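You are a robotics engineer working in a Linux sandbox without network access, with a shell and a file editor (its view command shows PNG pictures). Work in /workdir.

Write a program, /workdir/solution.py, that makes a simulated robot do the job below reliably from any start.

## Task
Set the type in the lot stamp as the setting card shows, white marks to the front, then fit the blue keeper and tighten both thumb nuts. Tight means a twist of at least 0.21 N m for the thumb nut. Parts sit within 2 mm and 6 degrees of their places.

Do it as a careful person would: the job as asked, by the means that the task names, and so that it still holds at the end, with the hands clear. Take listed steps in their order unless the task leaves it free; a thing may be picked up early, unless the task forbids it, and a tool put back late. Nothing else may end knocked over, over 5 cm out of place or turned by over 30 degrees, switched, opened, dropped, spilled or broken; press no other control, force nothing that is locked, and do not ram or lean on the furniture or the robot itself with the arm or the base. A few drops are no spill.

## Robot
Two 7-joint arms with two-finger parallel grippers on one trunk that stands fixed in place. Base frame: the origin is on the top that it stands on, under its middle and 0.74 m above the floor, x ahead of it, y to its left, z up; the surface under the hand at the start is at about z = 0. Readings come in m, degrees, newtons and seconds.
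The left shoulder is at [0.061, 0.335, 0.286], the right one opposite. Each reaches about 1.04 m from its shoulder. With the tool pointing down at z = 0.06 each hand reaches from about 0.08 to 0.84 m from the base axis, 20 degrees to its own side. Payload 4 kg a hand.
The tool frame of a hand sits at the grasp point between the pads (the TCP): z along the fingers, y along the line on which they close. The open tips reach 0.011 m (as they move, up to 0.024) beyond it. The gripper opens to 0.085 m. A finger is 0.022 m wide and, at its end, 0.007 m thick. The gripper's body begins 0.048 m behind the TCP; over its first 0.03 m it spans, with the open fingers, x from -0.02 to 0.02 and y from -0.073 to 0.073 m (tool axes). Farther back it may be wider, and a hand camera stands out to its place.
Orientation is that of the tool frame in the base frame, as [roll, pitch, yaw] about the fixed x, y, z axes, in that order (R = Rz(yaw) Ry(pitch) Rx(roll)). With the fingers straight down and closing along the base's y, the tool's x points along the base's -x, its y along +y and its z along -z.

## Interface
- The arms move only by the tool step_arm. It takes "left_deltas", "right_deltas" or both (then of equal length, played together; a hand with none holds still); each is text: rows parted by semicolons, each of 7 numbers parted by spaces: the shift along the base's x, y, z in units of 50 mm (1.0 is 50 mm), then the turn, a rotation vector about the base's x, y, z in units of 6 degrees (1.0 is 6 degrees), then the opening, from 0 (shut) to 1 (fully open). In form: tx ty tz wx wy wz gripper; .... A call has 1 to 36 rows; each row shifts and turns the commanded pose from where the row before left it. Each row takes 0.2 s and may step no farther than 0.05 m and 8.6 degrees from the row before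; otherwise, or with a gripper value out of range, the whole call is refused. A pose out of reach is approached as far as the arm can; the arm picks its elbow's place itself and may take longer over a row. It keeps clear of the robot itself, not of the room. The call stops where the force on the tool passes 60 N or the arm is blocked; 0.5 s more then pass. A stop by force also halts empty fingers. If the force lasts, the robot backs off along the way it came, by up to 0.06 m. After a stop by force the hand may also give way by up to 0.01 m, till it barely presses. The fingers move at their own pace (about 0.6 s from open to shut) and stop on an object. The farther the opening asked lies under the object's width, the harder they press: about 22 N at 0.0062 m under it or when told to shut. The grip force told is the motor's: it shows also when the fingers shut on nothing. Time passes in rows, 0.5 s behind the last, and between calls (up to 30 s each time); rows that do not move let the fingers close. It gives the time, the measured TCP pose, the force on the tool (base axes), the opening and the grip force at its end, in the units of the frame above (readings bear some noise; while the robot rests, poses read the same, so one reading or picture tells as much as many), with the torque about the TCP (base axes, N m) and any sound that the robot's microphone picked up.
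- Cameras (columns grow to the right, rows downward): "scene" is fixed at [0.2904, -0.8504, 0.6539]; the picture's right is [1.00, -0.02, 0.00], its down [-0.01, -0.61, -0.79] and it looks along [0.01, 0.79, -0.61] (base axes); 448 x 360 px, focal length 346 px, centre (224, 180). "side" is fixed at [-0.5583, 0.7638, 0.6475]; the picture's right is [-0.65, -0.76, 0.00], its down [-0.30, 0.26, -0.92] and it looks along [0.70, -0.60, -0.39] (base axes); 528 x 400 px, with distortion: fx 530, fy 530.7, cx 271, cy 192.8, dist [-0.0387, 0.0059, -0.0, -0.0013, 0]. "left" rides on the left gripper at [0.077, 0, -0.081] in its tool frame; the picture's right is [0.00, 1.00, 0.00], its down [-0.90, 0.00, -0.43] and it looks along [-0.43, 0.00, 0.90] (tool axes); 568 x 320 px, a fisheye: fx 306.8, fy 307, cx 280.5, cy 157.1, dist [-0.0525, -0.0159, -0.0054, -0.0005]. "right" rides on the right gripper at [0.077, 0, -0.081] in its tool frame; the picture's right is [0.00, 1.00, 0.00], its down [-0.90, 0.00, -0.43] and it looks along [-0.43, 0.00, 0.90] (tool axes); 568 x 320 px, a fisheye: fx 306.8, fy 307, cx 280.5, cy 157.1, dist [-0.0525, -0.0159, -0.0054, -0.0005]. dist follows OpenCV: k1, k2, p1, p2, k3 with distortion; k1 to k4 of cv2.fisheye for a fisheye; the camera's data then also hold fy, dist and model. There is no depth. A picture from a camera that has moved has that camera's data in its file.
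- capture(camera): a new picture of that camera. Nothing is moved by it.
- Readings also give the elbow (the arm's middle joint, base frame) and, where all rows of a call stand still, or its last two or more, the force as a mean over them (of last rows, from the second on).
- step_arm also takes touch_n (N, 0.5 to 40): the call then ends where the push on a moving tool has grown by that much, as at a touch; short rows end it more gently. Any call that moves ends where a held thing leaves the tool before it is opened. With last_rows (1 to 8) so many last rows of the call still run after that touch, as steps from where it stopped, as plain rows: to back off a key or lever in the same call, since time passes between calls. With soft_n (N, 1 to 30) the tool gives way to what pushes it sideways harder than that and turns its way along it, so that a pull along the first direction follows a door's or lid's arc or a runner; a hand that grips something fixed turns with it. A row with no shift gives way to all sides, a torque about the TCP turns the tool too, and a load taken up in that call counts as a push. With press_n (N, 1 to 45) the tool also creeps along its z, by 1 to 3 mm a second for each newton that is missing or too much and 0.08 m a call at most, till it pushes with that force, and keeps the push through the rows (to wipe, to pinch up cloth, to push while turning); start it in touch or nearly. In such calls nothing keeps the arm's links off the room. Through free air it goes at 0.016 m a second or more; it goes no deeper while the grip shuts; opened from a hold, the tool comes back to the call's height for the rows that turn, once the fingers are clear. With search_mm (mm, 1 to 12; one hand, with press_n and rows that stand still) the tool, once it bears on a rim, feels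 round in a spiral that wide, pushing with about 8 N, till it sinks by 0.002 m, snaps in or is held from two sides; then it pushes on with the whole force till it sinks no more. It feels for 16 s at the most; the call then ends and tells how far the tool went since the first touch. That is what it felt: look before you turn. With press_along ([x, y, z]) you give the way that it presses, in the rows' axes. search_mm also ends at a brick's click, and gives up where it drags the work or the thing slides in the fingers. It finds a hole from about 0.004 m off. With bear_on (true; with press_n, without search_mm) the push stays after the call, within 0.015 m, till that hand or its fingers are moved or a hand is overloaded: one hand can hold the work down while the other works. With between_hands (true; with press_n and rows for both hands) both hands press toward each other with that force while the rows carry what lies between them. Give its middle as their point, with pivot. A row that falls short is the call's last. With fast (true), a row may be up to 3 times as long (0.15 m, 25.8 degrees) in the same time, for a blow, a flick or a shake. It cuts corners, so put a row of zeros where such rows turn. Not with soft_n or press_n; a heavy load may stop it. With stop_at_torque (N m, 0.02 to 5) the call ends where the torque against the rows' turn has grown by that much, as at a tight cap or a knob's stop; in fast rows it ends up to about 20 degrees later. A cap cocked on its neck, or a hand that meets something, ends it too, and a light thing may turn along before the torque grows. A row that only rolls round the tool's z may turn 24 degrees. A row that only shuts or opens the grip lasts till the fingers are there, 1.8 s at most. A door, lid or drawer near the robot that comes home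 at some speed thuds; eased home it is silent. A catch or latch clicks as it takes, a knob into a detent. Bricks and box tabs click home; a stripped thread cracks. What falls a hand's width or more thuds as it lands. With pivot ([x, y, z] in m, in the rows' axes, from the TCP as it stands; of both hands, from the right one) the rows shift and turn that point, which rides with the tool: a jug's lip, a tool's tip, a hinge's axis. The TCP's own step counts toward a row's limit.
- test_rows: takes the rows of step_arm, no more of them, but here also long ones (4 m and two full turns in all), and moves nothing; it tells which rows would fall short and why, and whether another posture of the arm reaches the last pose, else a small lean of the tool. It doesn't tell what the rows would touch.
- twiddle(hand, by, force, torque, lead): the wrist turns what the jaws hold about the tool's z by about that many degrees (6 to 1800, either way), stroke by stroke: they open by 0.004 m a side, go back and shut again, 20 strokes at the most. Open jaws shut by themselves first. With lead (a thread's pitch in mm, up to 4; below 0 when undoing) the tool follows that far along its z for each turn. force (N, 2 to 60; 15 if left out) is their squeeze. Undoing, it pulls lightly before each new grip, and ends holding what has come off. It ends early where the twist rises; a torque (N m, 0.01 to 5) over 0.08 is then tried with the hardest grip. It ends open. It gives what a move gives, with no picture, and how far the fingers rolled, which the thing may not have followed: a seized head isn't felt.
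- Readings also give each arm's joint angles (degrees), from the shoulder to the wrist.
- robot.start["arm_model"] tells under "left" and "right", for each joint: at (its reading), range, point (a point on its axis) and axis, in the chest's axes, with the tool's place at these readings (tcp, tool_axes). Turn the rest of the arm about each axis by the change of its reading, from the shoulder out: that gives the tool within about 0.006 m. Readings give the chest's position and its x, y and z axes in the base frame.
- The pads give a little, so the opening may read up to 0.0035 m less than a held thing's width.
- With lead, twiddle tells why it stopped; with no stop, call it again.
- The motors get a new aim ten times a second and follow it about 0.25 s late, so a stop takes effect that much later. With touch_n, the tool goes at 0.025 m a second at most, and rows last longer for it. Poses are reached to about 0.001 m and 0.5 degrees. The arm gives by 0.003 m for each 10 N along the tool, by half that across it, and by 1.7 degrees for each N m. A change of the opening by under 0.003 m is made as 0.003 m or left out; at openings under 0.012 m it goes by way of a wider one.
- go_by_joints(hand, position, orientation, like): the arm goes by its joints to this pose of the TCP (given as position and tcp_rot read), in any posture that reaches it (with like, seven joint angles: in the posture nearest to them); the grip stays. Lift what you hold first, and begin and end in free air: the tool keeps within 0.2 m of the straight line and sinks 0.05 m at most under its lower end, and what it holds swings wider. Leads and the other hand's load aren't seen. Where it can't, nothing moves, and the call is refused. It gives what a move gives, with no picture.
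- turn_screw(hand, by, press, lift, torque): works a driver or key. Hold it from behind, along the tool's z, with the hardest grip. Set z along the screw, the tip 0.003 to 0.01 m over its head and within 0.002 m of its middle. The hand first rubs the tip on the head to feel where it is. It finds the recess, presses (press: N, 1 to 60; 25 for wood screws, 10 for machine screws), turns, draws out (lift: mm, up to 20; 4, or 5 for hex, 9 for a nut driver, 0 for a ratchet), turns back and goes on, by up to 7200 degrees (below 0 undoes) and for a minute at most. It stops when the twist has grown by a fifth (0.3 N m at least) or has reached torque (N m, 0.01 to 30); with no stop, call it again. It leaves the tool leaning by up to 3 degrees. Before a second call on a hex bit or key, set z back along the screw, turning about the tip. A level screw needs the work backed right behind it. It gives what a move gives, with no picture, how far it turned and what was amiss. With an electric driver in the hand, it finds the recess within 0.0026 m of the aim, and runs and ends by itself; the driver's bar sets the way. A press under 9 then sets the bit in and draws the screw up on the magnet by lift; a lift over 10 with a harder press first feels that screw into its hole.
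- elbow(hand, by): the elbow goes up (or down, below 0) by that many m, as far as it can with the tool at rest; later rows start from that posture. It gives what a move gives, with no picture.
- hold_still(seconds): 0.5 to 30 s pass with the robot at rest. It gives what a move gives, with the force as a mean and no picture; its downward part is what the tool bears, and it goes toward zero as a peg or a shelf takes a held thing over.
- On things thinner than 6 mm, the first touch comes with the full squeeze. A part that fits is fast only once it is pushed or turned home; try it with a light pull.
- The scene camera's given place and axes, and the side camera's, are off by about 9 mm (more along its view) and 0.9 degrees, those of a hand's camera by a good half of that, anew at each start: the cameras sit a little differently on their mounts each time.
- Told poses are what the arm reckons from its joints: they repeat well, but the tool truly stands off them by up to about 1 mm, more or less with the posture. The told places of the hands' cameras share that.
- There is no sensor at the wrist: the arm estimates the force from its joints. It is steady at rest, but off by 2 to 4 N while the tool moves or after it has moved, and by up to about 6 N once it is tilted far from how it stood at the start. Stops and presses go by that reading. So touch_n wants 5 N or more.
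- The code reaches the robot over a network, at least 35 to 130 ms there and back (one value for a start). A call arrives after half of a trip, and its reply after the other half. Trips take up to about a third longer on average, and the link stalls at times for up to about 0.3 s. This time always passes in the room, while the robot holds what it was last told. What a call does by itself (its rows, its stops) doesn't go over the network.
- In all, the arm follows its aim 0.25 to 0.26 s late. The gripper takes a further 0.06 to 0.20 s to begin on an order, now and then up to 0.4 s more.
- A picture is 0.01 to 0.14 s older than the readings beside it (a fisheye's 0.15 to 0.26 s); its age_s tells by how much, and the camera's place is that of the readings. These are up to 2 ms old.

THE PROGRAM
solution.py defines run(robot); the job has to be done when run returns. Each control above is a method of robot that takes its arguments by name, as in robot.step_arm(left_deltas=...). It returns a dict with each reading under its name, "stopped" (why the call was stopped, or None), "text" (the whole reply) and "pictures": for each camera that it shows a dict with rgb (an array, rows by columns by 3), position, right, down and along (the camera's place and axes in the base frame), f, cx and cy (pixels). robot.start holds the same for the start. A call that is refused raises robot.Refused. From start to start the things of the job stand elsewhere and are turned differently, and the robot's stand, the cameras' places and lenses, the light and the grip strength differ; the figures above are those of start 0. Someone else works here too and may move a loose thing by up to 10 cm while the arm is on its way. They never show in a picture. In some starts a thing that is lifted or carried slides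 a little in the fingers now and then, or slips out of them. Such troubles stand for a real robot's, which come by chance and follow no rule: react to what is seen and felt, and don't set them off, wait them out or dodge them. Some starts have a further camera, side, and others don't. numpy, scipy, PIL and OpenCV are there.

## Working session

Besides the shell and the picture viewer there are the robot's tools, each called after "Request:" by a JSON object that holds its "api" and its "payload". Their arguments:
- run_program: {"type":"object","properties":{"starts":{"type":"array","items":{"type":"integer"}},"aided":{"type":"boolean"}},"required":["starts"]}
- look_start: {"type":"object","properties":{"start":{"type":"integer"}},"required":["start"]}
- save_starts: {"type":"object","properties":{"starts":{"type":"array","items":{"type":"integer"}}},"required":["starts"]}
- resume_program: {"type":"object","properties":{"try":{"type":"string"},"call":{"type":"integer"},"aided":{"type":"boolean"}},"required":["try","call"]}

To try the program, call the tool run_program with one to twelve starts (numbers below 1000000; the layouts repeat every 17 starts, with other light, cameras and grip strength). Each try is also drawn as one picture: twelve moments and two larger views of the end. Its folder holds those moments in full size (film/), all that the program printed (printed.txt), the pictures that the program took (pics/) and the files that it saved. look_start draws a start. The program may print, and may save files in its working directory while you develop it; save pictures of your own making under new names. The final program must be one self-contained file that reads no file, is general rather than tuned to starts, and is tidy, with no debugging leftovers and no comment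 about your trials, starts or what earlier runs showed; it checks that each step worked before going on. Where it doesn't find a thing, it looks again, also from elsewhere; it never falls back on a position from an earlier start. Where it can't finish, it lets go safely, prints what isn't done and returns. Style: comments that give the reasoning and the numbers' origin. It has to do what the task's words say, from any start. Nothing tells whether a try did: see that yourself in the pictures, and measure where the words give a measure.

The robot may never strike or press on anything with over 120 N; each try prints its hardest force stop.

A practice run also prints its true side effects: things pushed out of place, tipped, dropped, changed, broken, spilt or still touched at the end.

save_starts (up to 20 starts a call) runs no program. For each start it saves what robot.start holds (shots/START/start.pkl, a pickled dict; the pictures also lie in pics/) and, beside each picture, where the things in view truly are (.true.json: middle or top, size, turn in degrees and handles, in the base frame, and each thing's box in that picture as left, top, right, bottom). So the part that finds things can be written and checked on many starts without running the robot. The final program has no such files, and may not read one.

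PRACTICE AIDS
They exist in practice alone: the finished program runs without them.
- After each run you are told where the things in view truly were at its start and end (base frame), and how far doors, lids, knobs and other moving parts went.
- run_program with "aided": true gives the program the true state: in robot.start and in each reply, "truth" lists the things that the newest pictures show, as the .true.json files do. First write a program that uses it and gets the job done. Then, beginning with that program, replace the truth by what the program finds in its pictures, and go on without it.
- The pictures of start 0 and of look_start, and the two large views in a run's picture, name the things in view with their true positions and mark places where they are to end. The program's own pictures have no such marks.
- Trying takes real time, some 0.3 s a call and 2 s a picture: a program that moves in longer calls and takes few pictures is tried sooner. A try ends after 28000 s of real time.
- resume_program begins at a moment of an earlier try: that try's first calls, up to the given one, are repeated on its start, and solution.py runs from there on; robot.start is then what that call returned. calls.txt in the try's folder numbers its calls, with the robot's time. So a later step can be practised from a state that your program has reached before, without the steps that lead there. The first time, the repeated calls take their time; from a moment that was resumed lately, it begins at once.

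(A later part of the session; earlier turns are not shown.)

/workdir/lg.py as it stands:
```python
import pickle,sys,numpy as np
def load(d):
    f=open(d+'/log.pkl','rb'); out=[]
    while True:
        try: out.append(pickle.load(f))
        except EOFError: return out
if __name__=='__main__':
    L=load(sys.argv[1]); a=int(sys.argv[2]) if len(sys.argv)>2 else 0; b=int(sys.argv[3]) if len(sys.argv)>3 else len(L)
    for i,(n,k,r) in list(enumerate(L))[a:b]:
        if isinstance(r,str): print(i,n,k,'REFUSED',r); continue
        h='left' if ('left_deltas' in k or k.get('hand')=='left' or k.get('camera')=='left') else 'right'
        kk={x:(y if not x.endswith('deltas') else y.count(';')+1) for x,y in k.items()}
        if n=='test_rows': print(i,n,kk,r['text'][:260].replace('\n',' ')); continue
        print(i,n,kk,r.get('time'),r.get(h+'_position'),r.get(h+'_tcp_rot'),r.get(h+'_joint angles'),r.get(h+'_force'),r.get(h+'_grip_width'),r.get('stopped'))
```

Request:
{"api": "run_program", "payload": {"starts": [0,1,3,11]}}

```text
start 0: the program ran to its end; ended at 1600 s after 733 calls; force stops 0; side effects: none; picture: runs/031_start0/film.png
truly, at the start (base frame, m): letter p type middle [0.405, -0.288, 0.027], turned -90.0 degrees; figure seven type middle [0.405, 0.354, 0.027], turned -90.0 degrees; brass spacer middle [0.363, -0.493, 0.017], turned 179.0 degrees; figure two type middle [0.295, 0.312, 0.027], turned -90.0 degrees; figure five type middle [0.295, 0.186, 0.027], turned -90.0 degrees; figure four type middle [0.295, 0.228, 0.027], turned -90.0 degrees; figure three type middle [0.295, 0.27, 0.027], turned -90.0 degrees; brass spacer middle [0.261, -0.003, 0.017], turned 4.0 degrees; letter g type middle [0.405, 0.228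, 0.027], turned -90.0 degrees; letter r type middle [0.405, -0.33, 0.027], turned -90.0 degrees; letter k type middle [0.405, -0.246, 0.027], turned -90.0 degrees; figure one type middle [0.295, 0.354, 0.027], turned -90.0 degrees; keeper plate middle [0.19, -0.144, 0.004], turned 82.0 degrees; thumb nut middle [0.281, -0.24, 0.008], turned -113.0 degrees; thumb nut middle [0.285, -0.316, 0.008], turned -78.0 degrees; letter j type middle [0.405, 0.186, 0.027], turned -90.0 degrees
truly, at the end (base frame, m): letter p type middle [0.375, -0.123, 0.039], turned -90.0 degrees; figure seven type middle [0.375, -0.106, 0.039], turned -90.0 degrees; brass spacer middle [0.375, -0.089, 0.037], turned 90.0 degrees; figure two type middle [0.375, -0.073, 0.039], turned -90.0 degrees; figure five type middle [0.375, -0.055, 0.039], turned -90.0 degrees; figure four type middle [0.375, -0.038, 0.039], turned -90.0 degrees; figure three type middle [0.375, -0.021, 0.039], turned -89.0 degrees; brass spacer middle [0.375, -0.004, 0.037], turned -90.0 degrees; letter g type middle [0.375, 0.013, 0.039], turned -90.0 degrees; letter r type middle [0.375, 0.03, 0.039], turned -90.0 degrees; letter k type middle [0.375, 0.047, 0.039], turned -90.0 degrees; figure one type middle [0.375, 0.064, 0.039], turned -90.0 degrees; keeper plate middle [0.375, -0.029, 0.05], turned -90.0 degrees; thumb nut middle [0.375, -0.152, 0.062], turned -19.0 degrees; thumb nut middle [0.375, 0.092, 0.062], turned 171.0 degrees; type chase middle [0.375, -0.03, 0.033], turned -90.0 degrees
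Trying again for pocket 3: the piece of type has slipped.
Trying again for pocket 3: the piece of type is not in its place.
Trying again for pocket 3: the piece of type is not in its place.
Trying again for pocket 3: the piece of type is not in its place.
Trying again for pocket 3: the piece of type is not in its place.
Trying again for pocket 8: the piece of type has shifted in the fingers.
Trying again for the right thumb nut: the nut is not on its stud.
Trying again for the right thumb nut: the nut is not on its stud.
The stamp is set, the keeper is on and both nuts are tight.

start 1: the program ran to its end; ended at 1002 s after 648 calls; force stops 0; side effects: none; picture: runs/031_start1/film.png
truly, at the start (base frame, m): letter p type middle [0.355, -0.238, 0.027], turned -90.0 degrees; figure seven type middle [0.355, 0.404, 0.027], turned -90.0 degrees; brass spacer middle [0.273, -0.47, 0.017], turned 72.0 degrees; figure two type middle [0.245, 0.362, 0.027], turned -90.0 degrees; figure five type middle [0.245, 0.236, 0.027], turned -90.0 degrees; figure four type middle [0.245, 0.278, 0.027], turned -90.0 degrees; figure three type middle [0.245, 0.32, 0.027], turned -90.0 degrees; brass spacer middle [0.163, -0.267, 0.017], turned -56.0 degrees; letter g type middle [0.355, 0.278, 0.027], turned -90.0 degrees; letter r type middle [0.355, -0.28, 0.027], turned -90.0 degrees; letter k type middle [0.355, -0.196, 0.027], turned -90.0 degrees; figure one type middle [0.245, 0.404, 0.027], turned -90.0 degrees; keeper plate middle [0.142, 0.067, 0.004], turned 72.0 degrees; thumb nut middle [0.183, -0.113, 0.008], turned -79.0 degrees; thumb nut middle [0.231, -0.308, 0.008], turned 155.0 degrees; setting card middle [0.555, -0.096, 0.133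], turned -91.0 degrees
truly, at the end (base frame, m): letter p type middle [0.355, -0.238, 0.027], turned -90.0 degrees; figure seven type middle [0.355, 0.404, 0.027], turned -90.0 degrees; brass spacer middle [0.273, -0.47, 0.017], turned 72.0 degrees; figure two type middle [0.245, 0.362, 0.027], turned -90.0 degrees; figure five type middle [0.245, 0.236, 0.027], turned -90.0 degrees; figure four type middle [0.225, 0.06, 0.007], turned -90.0 degrees; figure three type middle [0.325, 0.029, 0.039], turned -90.0 degrees; brass spacer middle [0.325, 0.046, 0.037], turned -90.0 degrees; letter g type middle [0.325, 0.063, 0.039], turned -90.0 degrees; letter r type middle [0.325, 0.08, 0.039], turned -90.0 degrees; letter k type middle [0.325, 0.097, 0.039], turned -90.0 degrees; figure one type middle [0.325, 0.114, 0.039], turned -90.0 degrees; keeper plate middle [0.142, 0.067, 0.004], turned 72.0 degrees; thumb nut middle [0.183, -0.113, 0.008], turned -79.0 degrees; thumb nut middle [0.231, -0.308, 0.008], turned 155.0 degrees; type chase middle [0.325, 0.02, 0.033], turned -90.0 degrees
Trying again for pocket 3: the piece of type has slipped.
Trying again for pocket 7: the piece of type has slipped out of the fingers.
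Stopped, because the piece of type could not be fitted. Not done: pocket 7, pocket 8, pocket 9, pocket 10, pocket 11, pocket 12, the keeper, the left thumb nut, the right thumb nut.

start 3: the program ran to its end; ended at 2457 s after 1561 calls; force stops 0; side effects: none; picture: runs/031_start3/film.png
truly, at the start (base frame, m): letter p type middle [0.405, -0.288, 0.027], turned -90.0 degrees; figure seven type middle [0.405, 0.354, 0.027], turned -90.0 degrees; brass spacer middle [0.286, -0.148, 0.017], turned -107.0 degrees; figure two type middle [0.295, 0.312, 0.027], turned -90.0 degrees; figure five type middle [0.295, 0.186, 0.027], turned -90.0 degrees; figure four type middle [0.295, 0.228, 0.027], turned -90.0 degrees; figure three type middle [0.295, 0.27, 0.027], turned -90.0 degrees; brass spacer middle [0.226, -0.161, 0.017], turned 90.0 degrees; letter g type middle [0.405, 0.228, 0.027], turned -90.0 degrees; letter r type middle [0.405, -0.33, 0.027], turned -90.0 degrees; letter k type middle [0.405, -0.246, 0.027], turned -90.0 degrees; figure one type middle [0.295, 0.354, 0.027], turned -90.0 degrees; keeper plate middle [0.184, 0.002, 0.004], turned -67.0 degrees; thumb nut middle [0.351, -0.272, 0.008], turned -85.0 degrees; thumb nut middle [0.337, -0.379, 0.008], turned -39.0 degrees; setting card middle [0.556, -0.028, 0.133], turned -91.0 degrees
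truly, at the end (base frame, m): letter p type middle [0.405, -0.288, 0.027], turned -90.0 degrees; figure seven type middle [0.417, 0.44, 0.01], turned -38.0 degrees; brass spacer middle [0.375, -0.09, 0.037], turned 90.0 degrees; figure two type middle [0.375, -0.072, 0.039], turned -90.0 degrees; figure five type middle [0.375, -0.056, 0.039], turned -90.0 degrees; figure four type middle [0.375, -0.039, 0.039], turned -90.0 degrees; figure three type middle [0.375, -0.021, 0.039], turned -90.0 degrees; brass spacer middle [0.375, -0.004, 0.037], turned -90.0 degrees; letter g type middle [0.375, 0.013, 0.039], turned -90.0 degrees; letter r type middle [0.375, 0.029, 0.039], turned -90.0 degrees; letter k type middle [0.375, 0.046, 0.039], turned -90.0 degrees; figure one type middle [0.375, 0.063, 0.039], turned 90.0 degrees; keeper plate middle [0.184, 0.002, 0.004], turned -67.0 degrees; thumb nut middle [0.351, -0.272, 0.008], turned -85.0 degrees; thumb nut middle [0.337, -0.379, 0.008], turned -39.0 degrees; type chase middle [0.375, -0.03, 0.033], turned -90.0 degrees
Trying again for pocket 2: the piece of type has slipped out of the fingers.
Trying again for pocket 3: the piece of type has slipped out of the fingers.
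Trying again for pocket 11: the piece of type has slipped out of the fingers.
Stopped, because cannot find the piece of type again. Not done: pocket 11, pocket 12, the keeper, the left thumb nut, the right thumb nut.

start 11: the program ran to its end; ended at 1590 s after 771 calls; force stops 0; side effects: none; picture: runs/031_start11/film.png
truly, at the start (base frame, m): letter p type middle [0.405, -0.388, 0.027], turned -90.0 degrees; figure seven type middle [0.405, 0.254, 0.027], turned -90.0 degrees; brass spacer middle [0.263, -0.245, 0.014], turned -168.0 degrees; figure two type middle [0.295, 0.212, 0.027], turned -90.0 degrees; figure five type middle [0.295, 0.086, 0.027], turned -90.0 degrees; figure four type middle [0.295, 0.128, 0.027], turned -90.0 degrees; figure three type middle [0.295, 0.17, 0.027], turned -90.0 degrees; brass spacer middle [0.455, -0.308, 0.017], turned -28.0 degrees; letter g type middle [0.405, 0.128, 0.027], turned -90.0 degrees; letter r type middle [0.405, -0.43, 0.027], turned -90.0 degrees; letter k type middle [0.405, -0.346, 0.027], turned -90.0 degrees; figure one type middle [0.295, 0.254, 0.027], turned -90.0 degrees; keeper plate middle [0.257, -0.187, 0.004], turned -78.0 degrees; thumb nut middle [0.171, -0.244, 0.008], turned -98.0 degrees; thumb nut middle [0.207, -0.431, 0.008], turned -86.0 degrees; setting card middle [0.589, -0.101, 0.133], turned -92.0 degrees
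truly, at the end (base frame, m): letter p type middle [0.375, -0.224, 0.039], turned -89.0 degrees; figure seven type middle [0.375, -0.207, 0.039], turned -90.0 degrees; brass spacer middle [0.375, -0.104, 0.037], turned -90.0 degrees; figure two type middle [0.375, -0.173, 0.039], turned -90.0 degrees; figure five type middle [0.375, -0.156, 0.039], turned -90.0 degrees; figure four type middle [0.375, -0.138, 0.039], turned -90.0 degrees; figure three type middle [0.375, -0.121, 0.039], turned -90.0 degrees; brass spacer middle [0.375, -0.19, 0.037], turned 90.0 degrees; letter g type middle [0.375, -0.088, 0.039], turned -90.0 degrees; letter r type middle [0.375, -0.071, 0.039], turned -91.0 degrees; letter k type middle [0.375, -0.054, 0.039], turned -90.0 degrees; figure one type middle [0.375, -0.036, 0.039], turned -90.0 degrees; keeper plate middle [0.375, -0.131, 0.05], turned 90.0 degrees; thumb nut middle [0.375, -0.008, 0.062], turned 150.0 degrees; thumb nut middle [0.375, -0.252, 0.062], turned 162.0 degrees; type chase middle [0.375, -0.13, 0.033], turned -90.0 degrees
Trying again for pocket 2: the piece of type has slipped out of the fingers.
Trying again for pocket 2: the piece of type has shifted in the fingers.
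Trying again for the left thumb nut: the fingers did not close on the thumb nut.
The stamp is set, the keeper is on and both nuts are tight.
```

```bash
cd /workdir && head -40 runs/031_start3/trace.txt | cut -c1-220; grep -n ">>>" runs/031_start3/trace.txt
```

```text
   4.1 #5 find_chase (array([ 0.376, -0.036]), -90)
  10.6 #11 look_down [0.   0.12 0.  ]
  15.1 #15 look_down [-0.25 -0.08  0.  ]
  19.1 #19 look_down [ 0.  -0.2  0. ]
  23.6 #23 look_down [ 0.3  -0.08  0.  ]
  51.2 #40 calibrate right n=8 sup 0.94 [-3.6  3.9 -4.8]
  68.8 #49 find_keeper (-31.7 -190.5 -0.0|-157.0 0.0)
  97.4 #75 scores [0.86 0.9  0.81 0.88 0.92 0.89 0.91 0.9  0.92 0.92] margins [0.04 0.16 0.08 0.13 0.22 0.18 0.24 0.24 0.16 0.09]
  97.4 #75 sightings n=4 0.49(240 -25 12) 0.49(130 -150 12) 0.48(120 -90 12) 0.45(345 -40 12) 0.13(315 -35 40)
 117.2 #85 recognise NUT n=2 cov 0.94 sup 0.98 (242.6 -24.0 -0.0|92.1 0.0)
 137.3 #95 recognise SPACER n=2 cov 0.69 sup 0.94 (130.8 -148.6 -0.0|-179.9 0.0)
 156.7 #104 recognise SPACER n=2 cov 0.65 sup 0.78 (117.9 -88.0 -0.0|163.3 0.0)
 169.6 #112 recognise NUT n=2 cov 0.93 sup 0.98 (349.2 -37.7 -0.0|92.0 0.0)
 169.6 #112 survey 1!KRG_3452_7P
 169.6 #112 next_move == pocket 1 piece of type right 8/8 
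 169.6 #112 next_move == pocket 1 piece of type right 8/8 
 186.6 #120 confirm True (-384.8 -79.9 8.0|-177.0 0.0) sup 0.54 like 0.75
 191.7 #124 confirm True (-385.0 -79.3 8.0|-179.6 0.0) sup 0.61 like 0.80
 196.4 #127 lift hold (-6.7 -0.0 -39.4|-0.0 8.1 -0.0) w 20.0
 205.0 #131 sight_load (-95.0 -0.5 86.0|-0.3 2.1) hold (-7.4 -0.5 -39.4|0.0 10.0 -0.2) sup 0.29 0.29 0.34 0.43 like 0.75
 205.0 #131 sight_seat sup 0.87 0.82 0.82 0.82 chase (374.8, -29.9, -89.93)
 207.9 #134 sight_load (-93.6 -0.2 37.2|-0.5 0.3) hold (-7.4 -0.6 -39.4|0.0 10.0 -0.3) sup 0.80 like 0.72
 207.9 #134 sight_seat sup 0.41 0.80 0.80 0.43 chase (374.7, -29.8, -89.9)
 211.2 #135 insert (-93.7 -0.0 20.5|0.0 0.3) F [-1.3, -0.6, -1.9]
 215.1 #139 confirm True (-93.4 0.2 20.0|0.1 0.0) sup 0.86 like 0.73
 215.1 #139 next_move == pocket 2 piece of type right 0/0 
 219.6 #143 confirm True (216.5 30.1 8.0|0.9 0.0) sup 0.87 like 0.79
 224.6 #147 confirm True (216.9 30.1 8.0|0.7 0.0) sup 0.81 like 0.89
 228.7 #150 lift TROUBLE the piece of type has slipped out of the fingers
 228.7 #150 >>> Trying again for pocket 2: the piece of type has slipped out of the fingers.
 232.0 #153 free_hand 
 244.2 #158 locate_chase sup 0.75 0.92 0.92 0.92 (374.4, -29.7, -89.97)
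 256.6 #163 confirm False (216.3 30.5 8.0|-0.7 0.0) sup 0.43 like -0.16
 269.0 #169 look_down [0.17 0.   0.  ]
 283.1 #174 look_down [0.27 0.06 0.  ]
 283.1 #174 sightings n=2 0.32(215 30 12) 0.26(-75 0 12) 0.22(-45 0 40) 0.21(245 30 12) 0.20(600 200 40)
 300.7 #184 recognise TYPE n=2 cov 0.76 sup 0.92 (207.9 30.7 17.6|2.9 74.6)
 308.0 #188 recognise TYPE n=3 cov 0.70 sup 0.85 (207.8 30.7 16.8|1.4 73.7)
 308.0 #188 relocate 
 308.0 #188 recover 
30: 228.7 #150 >>> Trying again for pocket 2: the piece of type has slipped out of the fingers.
64: 442.3 #256 >>> Trying again for pocket 3: the piece of type has slipped out of the fingers.
166: 817.7 #508 >>> Trying again for pocket 11: the piece of type has slipped out of the fingers.
218:2423.5 #1557 >>> Stopped, because cannot find the piece of type again. Not done: pocket 11, pocket 12, the keeper, the left thumb nut, the right thumb nut.
```

```bash
cd /workdir && grep -n -A28 "pocket 7: the" runs/031_start1/trace.txt | cut -c1-200; cat data.py
```

```text
116: 664.1 #413 >>> Trying again for pocket 7: the piece of type has slipped out of the fingers.
117- 667.6 #416 free_hand 
118- 680.1 #421 locate_chase sup 0.76 0.90 0.90 0.90 (325.1, 20.5, -90.03)
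119- 686.5 #425 confirm False (-257.8 -80.4 8.0|-0.3 0.0) sup 0.35 like 
120- 694.7 #429 look_down [-0.31 -0.11  0.  ]
121- 700.4 #433 look_down [-0.21 -0.05  0.  ]
122- 700.4 #433 sightings n=2 0.30(-235 -80 12) 0.20(80 0 40) 0.19(25 0 40) 0.17(110 10 12) 0.17(-410 25 12)
123- 711.6 #441 recognise TYPE n=2 cov 0.63 sup 0.93 (-264.7 -79.7 23.0|-0.2 90.0)
124- 719.2 #445 recognise TYPE n=3 cov 0.59 sup 0.94 (-264.7 -79.7 23.0|-0.2 90.0)
125- 719.2 #445 relocate 
126- 719.2 #445 recover 
127- 719.2 #445 next_move == pocket 7 piece of type right 0/0 DETOUR
128- 730.5 #449 confirm True (-264.3 -80.1 23.0|0.0 90.0) sup 0.90 like 1.00
129- 734.7 #453 confirm True (-263.9 -80.0 23.0|0.0 90.0) sup 0.76 like 1.00
130- 739.1 #456 lift hold (-12.3 -0.0 -23.4|0.0 90.0 0.0) w 19.9
131- 752.7 #463 put_down 
132- 752.7 #463 next_move == pocket 7 piece of type right 0/0 DETOUR
133- 756.4 #467 confirm True (-60.1 -100.1 7.0|0.4 90.0) sup 0.96 like 1.00
134- 761.2 #471 confirm True (-59.6 -99.9 7.0|-0.5 90.0) sup 0.75 like 1.00
135- 766.0 #474 lift hold (-12.2 0.0 -18.3|-0.0 89.8 0.0) w 19.9
136- 777.4 #481 put_down 
137- 777.4 #481 next_move == pocket 7 piece of type right 0/0 DETOUR
138- 781.0 #485 confirm True (-59.9 -100.2 7.0|-0.4 90.0) sup 0.95 like 1.00
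139- 785.9 #489 confirm True (-59.3 -100.3 7.0|-0.1 90.0) sup 0.78 like 1.00
140- 790.7 #492 lift hold (-12.1 -0.0 -18.7|-0.0 89.9 0.0) w 19.9
141- 802.2 #499 put_down 
142- 802.2 #499 next_move == pocket 7 piece of type right 0/0 DETOUR
143- 805.8 #503 confirm True (-59.1 -99.7 7.0|0.3 90.0) sup 0.87 like 1.00
144- 810.6 #507 confirm True (-59.1 -99.5 7.0|0.1 90.0) sup 0.71 like 1.00
import lg,lay,numpy as np,cv2
from sol import *
class R: 
    class Refused(Exception): pass
def views(d):
    L=lg.load(d); r=R(); r.start=L[0][2]; room=Room(r); out=[]; arms={a.name:a for a in room.arms}; T={}
    for i,(n,k,rep) in enumerate(L):
        if n=='tag':
            if k['tag']: out[-1].tag=k['tag']
            continue
        if isinstance(rep,str): continue
        if n=='capture':
            a=arms[k['camera']]; v=View(rep['pictures'][a.name],a,a.opening); v.tag='first'; v.truth=rep.get('truth'); v.call=i; out.append(v)
        elif n!='test_rows': room.readings.update(rep)
    return room,out
def montage(ims,out,cols,sc=1,flip=True):
    ims=[cv2.resize(np.ascontiguousarray(np.clip(i,0,255).astype(np.uint8)[::(-1 if flip else 1),::(-1 if flip else 1)]),None,fx=sc,fy=sc,interpolation=cv2.INTER_CUBIC) for i in ims]
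    ims=[np.dstack([i]*3) if i.ndim==2 else i for i in ims]
    H=max(i.shape[0] for i in ims);W=max(i.shape[1] for i in ims); ims=[np.pad(i,((0,H-i.shape[0]),(0,W-i.shape[1]),(0,0))) for i in ims]
    while len(ims)%cols: ims.append(ims[0]*0)
    cv2.imwrite(out,np.vstack([np.hstack(ims[i:i+cols]) for i in range(0,len(ims),cols)])[...,::-1])
def draw(v,things,sc=3,col=(255,0,255),img=None):
    im=cv2.resize(v.rgb,None,fx=sc,fy=sc,interpolation=cv2.INTER_CUBIC) if img is None else img
    for t in things:
        P=carry(t.frame,t.shape.points); P=P[~t.hides(v.eye,P,-.0001)]
        for p in v.project(P): cv2.circle(im,tuple(int(x) for x in np.round((p+.5)*sc-.5)),1,col,-1)
    return im
def crop(v,im,P,half,sc=3):
    c=np.round((v.project(np.array(P,float))+.5)*sc).astype(int); h=half*sc; im=np.pad(im,((h,h),(h,h),(0,0))); c=np.clip(c,0,[568*sc,320*sc])
    return im[c[1]:c[1]+2*h,c[0]:c[0]+2*h]
def calibrated(n,run='010',show=False):
    room,V=views(f'runs/{run}_start{n}'); T=lay.truths(n); C=lay.chase_of(T)
    a=[v for v in V if v.tag=='cal'][0].arm; W=[v for v in V if v.arm is a and v.tag in('cal','survey')]
    F,sup=calibrate(a,C,W); a.mount_doubt=.002
    if show: print(n,a.name,len(W),'sup %.2f'%sup,'chase',(inverse(C)@F)[:3,3].round(4)*1000,round(heading(inverse(C)@F),2),'mount',(a.mount_error[:3,3]*1000).round(1),np.degrees(difference(np.eye(4),a.mount_error)[1]).round(2))
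    room.chase=Thing(CHASE,F); return room,V,T,F
def cal(run):
    """views of a full-job run with the cameras calibrated on the true chase"""
    room,V=views('runs/'+run); n=int(run.split('start')[1])%17; T=lay.truths(n); C=lay.chase_of(T); F=C
    for a in room.arms[::1 if n!=10 else -1]:
        P=carry(C,(0,0,.03)); W=[v for v in V if v.arm is a and v.opening>.08 and v.call<260 and v.sees(carry(C,[(x,0,.03) for x in(-.1,0,.1)])).sum()>=2 and norm(v.eye-P)<.48][:8]
        if len(W)>=3:
            F,sup=calibrate(a,C,W,[]); a.mount_doubt=.0012
            for v in V:
                if v.arm is a: v.clear=v.clear_pixels()
    room.chase=Thing(CHASE,F); return room,V,F
def at(V,c): return min(V,key=lambda v:abs(v.call-c))
def recal(run):
    """views of a full-job run, with the cameras calibrated as in the run"""
    room,V=views('runs/'+run); n=int(run.split('start')[1])%17; C=lay.chase_of(lay.truths(n)); F=None
    for l in open(f'runs/{run}/trace.txt'):
        if ' calibrate ' not in l: continue
        c,name,k=int(l.split('#')[1].split()[0]),l.split()[3],int(l.split('n=')[1].split()[0])
        a=[x for x in room.arms if x.name==name][0]; W=[v for v in V if v.arm is a and v.call<=c+1][-k:]
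        G,sup=calibrate(a,C,W,[]); a.mount_doubt=.0012; F=G if F is None else F
    for v in V: v.clear=v.clear_pixels()
    room.chase=Thing(CHASE,F); return room,V,F
```

```bash
cd /workdir && sed -n '40,100p;160,200p' runs/031_start3/trace.txt | cut -c1-170
```

```text
 308.0 #188 recover 
 308.0 #188 next_move == pocket 2 piece of type right 29/45 DETOUR
 319.9 #192 confirm True (206.7 30.8 16.8|0.7 73.7) sup 0.93 like 1.00
 324.3 #196 confirm False (206.7 30.8 16.8|0.7 73.7) sup 0.05 like 
 328.6 #199 lift hold (-6.6 0.0 -37.3|-0.0 44.9 -0.0) w 20.0
 349.8 #207 put_down 
 366.6 #215 confirm False (200.0 -80.0 0.0|180.0 0.0) sup 0.94 like -1.09
 366.6 #215 find_front True
 366.6 #215 next_move == pocket 2 piece of type right 0/0 
 392.1 #220 call right go_by_joints  
 396.4 #224 confirm True (201.5 -79.6 0.0|179.8 0.0) sup 0.90 like 0.72
 401.4 #228 confirm True (201.7 -79.4 0.0|179.9 0.0) sup 0.88 like 0.82
 405.9 #231 lift hold (-3.5 -0.0 -38.9|0.0 0.2 -0.0) w 20.0
 413.9 #235 sight_load (-77.1 -0.2 85.1|0.1 1.2) hold (-3.9 -0.2 -39.8|-0.0 1.2 0.0) sup 0.38 0.31 0.37 0.34 like 0.81
 413.9 #235 sight_seat sup 0.88 0.83 0.83 0.83 chase (374.6, -29.6, -89.95)
 416.9 #238 sight_load (-76.0 0.2 37.1|0.2 0.2) hold (-4.3 -0.2 -39.9|-0.0 0.9 0.1) sup 0.62 like 0.88
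 416.9 #238 sight_seat sup 0.31 0.71 0.71 0.27 chase (374.7, -30.0, -89.97)
 420.3 #239 insert (-77.5 0.4 19.1|0.2 0.4) F [0.3, 0.4, -0.3]
 424.1 #243 confirm True (-75.9 0.0 20.0|0.0 0.0) sup 0.67 like 0.86
 424.1 #243 next_move == pocket 3 piece of type right 0/0 
 428.8 #247 confirm True (300.3 30.5 8.0|0.9 0.0) sup 0.71 like 0.77
 433.8 #251 confirm True (300.8 30.2 8.0|0.4 0.0) sup 0.77 like 0.86
 438.3 #254 lift hold (-2.9 -0.0 -38.2|0.0 0.0 0.0) w 20.4
 442.3 #256 insert TROUBLE the piece of type has slipped out of the fingers
 442.3 #256 >>> Trying again for pocket 3: the piece of type has slipped out of the fingers.
 445.6 #259 free_hand 
 457.8 #264 locate_chase sup 0.74 0.91 0.91 0.91 (374.0, -29.6, -89.96)
 462.5 #268 look_down [-0.02  0.01  0.  ]
 465.8 #269 call right elbow  
 469.0 #273 look_down [0.08 0.07 0.  ]
 469.0 #273 sightings n=2 0.20(55 40 12) 0.17(-195 25 12) 0.16(-195 -85 12) 0.16(120 -130 40) 0.15(590 325 40)
 492.7 #283 recognise TYPE n=2 cov 0.44 sup 0.91 (54.4 49.9 0.0|-178.7 0.0)
 492.7 #283 relocate 
 492.7 #283 recover 
 510.1 #291 confirm True (54.9 50.6 0.0|179.2 0.0) sup 0.83 like 0.76
 510.1 #291 find_front True
 510.1 #291 next_move == pocket 3 piece of type right 0/0 DETOUR
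 514.1 #295 confirm True (54.5 49.6 0.0|1.3 0.0) sup 0.84 like 0.86
 519.3 #299 confirm True (54.6 49.4 0.0|1.5 0.0) sup 0.88 like 0.73
 523.6 #302 lift hold (0.9 0.0 -36.8|0.1 0.1 90.0) w 14.0
 536.5 #309 put_down 
 536.5 #309 next_move == pocket 3 piece of type right 0/0 
 542.3 #313 confirm True (-39.9 -99.4 0.0|-0.2 0.0) sup 0.86 like 0.75
 547.3 #317 confirm True (-39.4 -99.4 0.0|-0.3 0.0) sup 0.85 like 0.84
 551.8 #320 lift hold (-2.4 -0.0 -38.6|0.0 -0.2 0.0) w 20.0
 565.8 #325 sight_load (-60.1 -0.5 83.9|0.2 1.3) hold (-2.9 -0.3 -40.5|-0.0 1.2 -0.0) sup 0.76 0.34 0.32 0.45 like 0.81
 565.8 #325 sight_seat sup 0.86 0.83 0.70 0.83 chase (374.7, -29.6, -89.93)
 568.7 #328 sight_load (-60.8 -0.3 37.0|0.1 0.1) hold (-3.2 -0.2 -40.5|0.0 1.0 -0.0) sup 0.66 like 0.87
 568.7 #328 sight_seat sup 0.40 0.73 0.74 0.29 chase (374.6, -30.0, -89.95)
 572.0 #329 insert (-60.3 -0.0 19.9|0.1 0.1) F [0.7, -2.2, -2.1]
 575.9 #333 confirm True (-59.3 0.1 20.0|0.2 0.0) sup 0.74 like 0.86
 575.9 #333 next_move == pocket 4 piece of type right 0/0 
 579.8 #337 confirm True (-258.1 29.7 8.0|-1.0 0.0) sup 0.67 like 0.82
 584.8 #341 confirm True (-257.6 29.8 8.0|-0.4 0.0) sup 0.87 like 0.89
 589.3 #344 lift hold (-2.6 -0.0 -39.0|-0.0 0.2 -0.0) w 20.0
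 594.2 #348 sight_load (-42.4 -0.4 86.2|0.1 0.3) hold (-2.8 -0.3 -39.0|-0.0 0.3 0.0) sup 0.36 0.35 0.39 0.33 like 0.70
 594.2 #348 sight_seat sup 0.84 0.82 0.82 0.82 chase (374.6, -29.8, -89.97)
 597.1 #351 sight_load (-40.7 0.2 35.3|0.1 3.9) hold (-1.2 -0.2 -40.4|-0.0 -3.9 0.0) sup 0.46 0.32 0.34 0.36 like 0.86
 597.1 #351 sight_seat sup 0.32 0.73 0.70 0.29 chase (374.7, -30.0, -89.99)
 605.9 #353 wiggle 0.0014 (-41.6 0.8 18.8|-0.2 0.3)
 607.2 #354 insert (-41.6 0.6 18.8|-0.2 0.3) F [-0.6, -2.8, -1.0]
 799.3 #493 insert (59.2 0.8 20.4|-0.2 0.2) F [-1.3, -1.2, -0.8]
 803.5 #497 confirm True (59.7 0.2 20.0|-0.1 0.0) sup 0.98 like 1.00
 803.5 #497 next_move == pocket 11 piece of type right 16/16 
 808.4 #501 confirm True (-383.9 30.3 8.0|0.4 0.0) sup 0.83 like 0.87
 813.5 #505 confirm True (-383.2 30.3 8.0|0.2 0.0) sup 0.92 like 0.91
 817.7 #508 lift TROUBLE the piece of type has slipped out of the fingers
 817.7 #508 >>> Trying again for pocket 11: the piece of type has slipped out of the fingers.
 821.3 #511 free_hand 
 833.5 #516 locate_chase sup 0.91 0.90 0.90 0.90 (374.7, -29.6, -89.98)
 846.0 #521 confirm False (-383.6 29.2 8.0|1.3 0.0) sup 0.37 like 
 863.9 #528 look_down [-0.43 -0.    0.  ]
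 877.8 #535 look_down [-0.33  0.06  0.  ]
 877.8 #535 sightings n=2 0.33(-615 65 40) 0.32(-470 45 12) 0.30(-625 -110 12) 0.29(-625 -80 12) 0.29(-625 25 12)
 903.7 #546 recognise TYPE n=2 cov 0.59 sup 0.64 (-485.0 58.2 8.2|52.3 90.5)
 918.5 #552 recognise TYPE n=3 cov 0.54 sup 0.37 (-486.7 56.1 7.0|-32.4 90.0)
 931.2 #558 recognise TYPE n=4 cov 0.52 sup 0.31 (-487.5 56.0 7.0|-31.8 90.0)
 952.0 #568 recognise TYPE n=2 cov 0.59 sup 0.42 (-629.7 105.3 7.0|-89.4 90.0)
 958.9 #572 recognise TYPE n=3 cov 0.40 sup 0.28 (-629.8 113.7 7.0|-89.5 90.0)
 965.9 #576 recognise TYPE n=4 cov 0.35 sup 0.18 (-639.5 114.1 7.0|-75.5 90.0)
 976.4 #580 look_down [-0.35  0.12  0.  ]
 976.4 #580 sightings n=3 0.35(-625 65 12) 0.34(-470 45 12) 0.31(-625 35 12) 0.30(-625 -75 12) 0.30(-605 215 40)
 994.8 #589 recognise TYPE n=2 cov 0.60 sup 0.45 (-630.7 54.8 1.3|-99.0 71.8)
1001.7 #593 recognise TYPE n=3 cov 0.41 sup 0.28 (-630.9 62.3 1.1|-100.1 74.1)
1008.8 #597 recognise TYPE n=4 cov 0.34 sup 0.15 (-630.6 51.3 7.0|103.1 90.0)
1028.0 #606 recognise TYPE n=2 cov 0.58 sup 0.42 (-630.8 -86.2 0.8|-102.2 75.7)
1041.4 #612 recognise TYPE n=3 cov 0.60 sup 0.37 (-631.5 -58.4 1.0|101.9 70.4)
1061.0 #619 recognise TYPE n=4 cov 0.43 sup 0.22 (-630.1 -98.0 7.0|90.9 90.0)
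1074.0 #624 look_down [-0.25 -0.08  0.  ]
1074.0 #624 sightings n=4 0.34(-470 45 12) 0.33(-625 65 12) 0.32(-625 -70 12) 0.30(-625 15 12) 0.30(-605 215 40)
1099.6 #636 recognise TYPE n=2 cov 0.58 sup 0.43 (-630.7 20.6 1.0|104.1 74.1)
1106.5 #640 recognise TYPE n=3 cov 0.45 sup 0.25 (-632.9 17.6 1.6|137.6 74.6)
1113.5 #644 recognise TYPE n=4 cov 0.33 sup 0.18 (-639.3 66.3 7.0|-71.6 90.0)
1133.2 #654 recognise TYPE n=2 cov 0.58 sup 0.42 (-630.2 -57.8 1.7|-105.6 79.1)
1140.1 #658 recognise TYPE n=3 cov 0.41 sup 0.26 (-631.4 -36.1 -0.2|99.0 67.9)
1147.1 #662 recognise TYPE n=4 cov 0.33 sup 0.15 (-638.3 -81.1 7.0|73.1 90.0)
1166.2 #676 call right go_by_joints  
1177.4 #687 look_down [-0.4  -0.25  0.  ]
1177.4 #687 sightings n=5 0.37(-470 45 12) 0.33(-625 65 12) 0.32(-625 -70 12) 0.31(-625 -140 12) 0.31(-615 -320 40)
1194.4 #697 recognise TYPE n=2 cov 0.61 sup 0.38 (-630.9 -123.5 2.0|103.7 73.0)
1207.5 #703 recognise TYPE n=3 cov 0.59 sup 0.32 (-629.7 -87.0 7.0|-92.7 90.0)
1227.0 #710 recognise TYPE n=4 cov 0.44 sup 0.19 (-631.4 -135.0 15.0|85.7 90.0)
```

```bash
cd /workdir && grep -B4 -A5 ">>>" runs/031_start0/trace.txt | cut -c1-170
```

```text
 263.2 #173 next_move == pocket 3 piece of type left 8/8 
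 268.1 #177 confirm True (299.7 30.9 8.0|-0.1 0.0) sup 0.75 like 0.72
 273.0 #181 confirm True (300.0 30.9 8.0|0.1 0.0) sup 0.77 like 0.80
 276.0 #183 lift TROUBLE the piece of type has slipped
 276.0 #183 >>> Trying again for pocket 3: the piece of type has slipped.
 282.6 #188 free_hand 
 289.0 #192 locate_chase sup 0.80 0.99 0.99 0.99 (374.4, -29.6, -90.23)
 295.3 #196 confirm True (301.6 31.7 21.7|0.5 0.2) sup 0.85 like 0.88
 295.3 #196 recover 
 295.3 #196 next_move == pocket 3 piece of type left 8/8 
 298.5 #200 confirm False (301.6 31.7 21.7|0.5 0.2) sup 0.54 like 0.26
 298.5 #200 reach_round TROUBLE the piece of type is not in its place
 298.5 #200 >>> Trying again for pocket 3: the piece of type is not in its place.
 299.4 #201 free_hand 
 306.0 #206 locate_chase sup 0.81 0.98 0.98 0.98 (374.3, -29.5, -90.2)
 312.3 #210 confirm True (301.9 31.4 21.7|-0.0 0.2) sup 0.86 like 0.89
 312.3 #210 recover 
 312.3 #210 next_move == pocket 3 piece of type left 16/16 
 315.7 #214 confirm False (301.9 31.4 21.7|-0.0 0.2) sup 0.57 like 0.45
 315.7 #214 reach_round TROUBLE the piece of type is not in its place
 315.7 #214 >>> Trying again for pocket 3: the piece of type is not in its place.
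 316.6 #215 free_hand 
 322.9 #219 locate_chase sup 0.80 0.98 0.98 0.98 (374.2, -29.7, -90.25)
 329.2 #223 confirm True (301.5 31.4 21.7|-0.4 0.2) sup 0.96 like 0.89
 329.2 #223 recover 
 329.2 #223 next_move == pocket 3 piece of type left 8/8 
 332.5 #227 confirm False (301.5 31.4 21.7|-0.4 0.2) sup 0.51 like 0.28
 332.5 #227 reach_round TROUBLE the piece of type is not in its place
 332.5 #227 >>> Trying again for pocket 3: the piece of type is not in its place.
 333.3 #228 free_hand 
 339.1 #232 locate_chase sup 0.82 0.99 0.99 0.99 (374.4, -29.6, -90.22)
 345.5 #236 confirm True (301.3 30.9 21.7|0.4 0.2) sup 0.94 like 0.89
 345.5 #236 recover 
 345.5 #236 next_move == pocket 3 piece of type right 0/0 
 358.1 #242 confirm False (301.3 30.9 21.7|0.4 0.2) sup 0.39 like 
 358.1 #242 reach_round TROUBLE the piece of type is not in its place
 358.1 #242 >>> Trying again for pocket 3: the piece of type is not in its place.
 358.9 #243 free_hand 
 371.0 #248 locate_chase sup 0.71 0.93 0.93 0.93 (375.5, -29.0, -90.01)
 383.5 #253 confirm False (302.0 28.6 21.7|0.1 0.2) sup 0.55 like 0.25
 395.1 #258 look_down [ 0.25 -0.    0.  ]
 398.4 #262 look_down [0.35 0.06 0.  ]
--
 636.1 #426 sight_load (25.1 0.3 85.4|0.1 0.6) hold (-2.8 -0.5 -40.0|0.0 -0.5 0.0) sup 0.38 0.15 0.14 0.15 like 0.73
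 636.1 #426 sight_seat sup 0.82 0.73 0.74 0.73 chase (376.1, -29.1, -89.95)
 639.0 #429 sight_load TROUBLE the piece of type has shifted in the fingers
 639.0 #429 insert TROUBLE the piece of type has shifted in the fingers
 639.0 #429 >>> Trying again for pocket 8: the piece of type has shifted in the fingers.
 653.5 #438 put_down 
 655.3 #439 free_hand 
 667.4 #444 locate_chase sup 0.90 0.90 0.90 0.90 (375.8, -28.7, -90.01)
 674.0 #448 confirm True (80.3 -98.9 0.0|-0.3 0.0) sup 0.85 like 0.05 0.66
 674.0 #448 recover 
--
1300.9 #675 insert (125.1 0.6 63.6|0.3 0.4) F [0.9, 0.7, 8.9]
1362.7 #676 call left twiddle (900, 0.3, 880.0, [0.3736, -0.1527, 0.0919]) 
1363.9 #678 confirm False (125.1 0.6 63.6|0.3 0.4) sup 0.21 like 
1363.9 #678 tighten TROUBLE the nut is not on its stud
1363.9 #678 >>> Trying again for the right thumb nut: the nut is not on its stud.
1365.3 #679 free_hand 
1370.7 #683 locate_chase sup 0.96 0.96 0.96 0.96 (374.5, -28.8, -90.23)
1377.3 #687 confirm True (122.3 0.6 56.3|-0.0 0.0) sup 0.96 like 1.00
1377.3 #687 recover 
1377.3 #687 next_move == the right thumb nut thumb nut left 0/0 
--
1447.3 #698 confirm True (121.7 0.0 57.4|0.3 0.0) sup 0.77 like 1.00
1511.5 #700 call left twiddle (900, 0.3, 579.0, [0.3744, -0.1518, 0.0875]) the twist at the wrist rose to the torque asked for
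1512.6 #702 confirm False (121.7 0.0 57.4|0.3 0.0) sup 0.23 like 
1512.6 #702 tighten TROUBLE the nut is not on its stud
1512.6 #702 >>> Trying again for the right thumb nut: the nut is not on its stud.
1514.0 #703 free_hand 
1520.6 #707 locate_chase sup 0.94 0.94 0.93 0.93 (374.6, -28.9, -90.18)
1527.3 #711 confirm True (122.4 0.3 52.8|0.0 0.0) sup 0.84 like 1.00
1527.3 #711 recover 
1527.3 #711 next_move == the right thumb nut thumb nut left 0/0 
--
1586.9 #725 confirm True (122.7 0.3 53.9|-0.0 0.0) sup 0.91 like 1.00
1593.6 #726 call left twiddle (45, 0.35, 45.0, [0.3746, -0.1517, 0.0851]) 
1594.7 #728 confirm True (122.8 0.5 53.8|-0.0 0.0) sup 0.98 like 1.00
1596.2 #729 tighten 
1596.2 #729 >>> The stamp is set, the keeper is on and both nuts are tight.
1596.9 #730 free_hand 
1598.8 #732 free_hand 
```

```bash
cd /workdir && sed -n '/== the right thumb nut/,$p' runs/031_start0/trace.txt | cut -c1-170 | grep -v "free_hand\|recover\|>>>"; sed -n '/== the left thumb nut/,$p' runs/031_start11/trace.txt | cut -c1-170 | head -24
```

```text
1272.7 #655 next_move == the right thumb nut thumb nut left 0/0 
1282.4 #660 confirm True (209.3 -93.3 0.0|87.9 0.0) sup 0.96 like 1.00
1286.5 #664 confirm True (209.6 -93.6 0.0|83.0 0.0) sup 1.00 like 1.00
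1291.0 #667 lift hold (-0.4 -0.0 -31.2|0.0 0.3 -0.0) w 27.6
1296.6 #671 sight_load (121.3 -1.0 93.8|0.3 0.4) hold (-0.8 -0.3 -31.2|-0.0 0.2 0.0) sup 0.81 like 1.00
1296.6 #671 find_stud [ 5.  -0.5  0. ]
1296.6 #671 sight_seat sup  chase (374.0, -35.1, -90.02)
1298.9 #674 sight_load (122.1 -0.2 69.8|0.4 0.4) hold (-0.7 -0.4 -31.2|-0.0 0.1 0.0) sup 0.88 like 1.00
1300.9 #675 insert (125.1 0.6 63.6|0.3 0.4) F [0.9, 0.7, 8.9]
1362.7 #676 call left twiddle (900, 0.3, 880.0, [0.3736, -0.1527, 0.0919]) 
1363.9 #678 confirm False (125.1 0.6 63.6|0.3 0.4) sup 0.21 like 
1363.9 #678 tighten TROUBLE the nut is not on its stud
1370.7 #683 locate_chase sup 0.96 0.96 0.96 0.96 (374.5, -28.8, -90.23)
1377.3 #687 confirm True (122.3 0.6 56.3|-0.0 0.0) sup 0.96 like 1.00
1377.3 #687 next_move == the right thumb nut thumb nut left 0/0 
1380.3 #691 confirm True (121.8 0.2 56.3|0.3 0.0) sup 0.84 like 1.00
1384.0 #695 confirm True (121.6 0.2 56.3|0.3 0.0) sup 0.81 like 1.00
1446.2 #696 call left twiddle (900, 0.3, 880.0, [0.3746, -0.153, 0.0863]) 
1447.3 #698 confirm True (121.7 0.0 57.4|0.3 0.0) sup 0.77 like 1.00
1511.5 #700 call left twiddle (900, 0.3, 579.0, [0.3744, -0.1518, 0.0875]) the twist at the wrist rose to the torque asked for
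1512.6 #702 confirm False (121.7 0.0 57.4|0.3 0.0) sup 0.23 like 
1512.6 #702 tighten TROUBLE the nut is not on its stud
1520.6 #707 locate_chase sup 0.94 0.94 0.93 0.93 (374.6, -28.9, -90.18)
1527.3 #711 confirm True (122.4 0.3 52.8|0.0 0.0) sup 0.84 like 1.00
1527.3 #711 next_move == the right thumb nut thumb nut left 0/0 
1530.3 #715 confirm True (122.5 0.5 52.8|-0.0 0.0) sup 0.81 like 1.00
1534.0 #719 confirm True (122.2 0.4 52.8|-0.0 0.0) sup 0.95 like 1.00
1571.0 #720 call left twiddle (240.0, 0.3, 145.0, [0.3747, -0.1522, 0.0849]) the twist at the wrist rose to the torque asked for
1572.2 #722 confirm True (122.5 0.3 54.5|-0.0 0.0) sup 0.95 like 1.00
1585.7 #723 call left twiddle (45, 0.35, 45.0, [0.3742, -0.152, 0.0852]) 
1586.9 #725 confirm True (122.7 0.3 53.9|-0.0 0.0) sup 0.91 like 1.00
1593.6 #726 call left twiddle (45, 0.35, 45.0, [0.3746, -0.1517, 0.0851]) 
1594.7 #728 confirm True (122.8 0.5 53.8|-0.0 0.0) sup 0.98 like 1.00
1596.2 #729 tighten 
 247.9 #132 next_move == the left thumb nut thumb nut left 0/0 
 287.4 #152 calibrate left n=4 sup 0.94 [-1.6  1.6  3.6]
 287.4 #152 next_move == the right thumb nut thumb nut left 15/15 DETOUR
 287.4 #152 next_move == pocket 1 piece of type left 8/8 
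 296.5 #156 confirm True (-382.9 -79.8 7.9|0.5 0.0) sup 0.77 like 0.80
 301.5 #160 confirm True (-382.4 -80.0 7.9|0.2 0.0) sup 0.80 like 0.81
 306.0 #163 lift hold (0.2 -0.0 -40.7|-0.0 -8.0 0.0) w 20.0
 311.9 #167 sight_load (-93.5 -0.7 85.6|0.1 0.7) hold (-0.4 0.1 -40.7|-0.0 -7.3 -0.1) sup 0.82 like 0.79
 311.9 #167 sight_seat sup 0.75 0.94 0.94 0.94 chase (375.0, -130.2, -90.21)
 314.8 #170 sight_load (-92.8 -0.6 37.4|-0.2 0.2) hold (0.1 -0.1 -40.7|-0.0 -7.5 -0.1) sup 0.64 like 0.84
 314.8 #170 sight_seat sup 0.42 0.72 0.56 0.22 chase (374.7, -130.1, -90.23)
 317.9 #171 insert (-92.7 -0.2 20.3|-0.1 0.1) F [-0.2, -0.7, 9.2]
 323.6 #176 confirm True (-93.3 -0.1 20.0|0.1 0.0) sup 0.61 like 0.78
 323.6 #176 next_move == pocket 2 piece of type left 16/16 
 329.9 #182 confirm True (214.5 31.2 8.0|0.4 0.0) sup 0.55 like 0.53
 334.9 #186 confirm False (214.5 31.2 8.0|0.4 0.0) sup 0.53 like 0.32
 339.3 #189 lift hold (-10.3 -0.0 -40.0|0.0 16.0 -0.0) w 20.0
 343.6 #191 insert TROUBLE the piece of type has slipped out of the fingers
 343.6 #191 >>> Trying again for pocket 2: the piece of type has slipped out of the fingers.
 346.9 #194 free_hand 
 352.5 #198 locate_chase sup 0.89 0.68 0.68 0.69 (375.4, -130.7, -90.17)
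 359.1 #202 confirm False (-76.5 -0.0 20.0|0.0 0.0) sup 0.38 like 
 364.8 #206 look_down [-0.13 -0.03  0.  ]
 368.1 #210 look_down [-0.03  0.03  0.  ]
```

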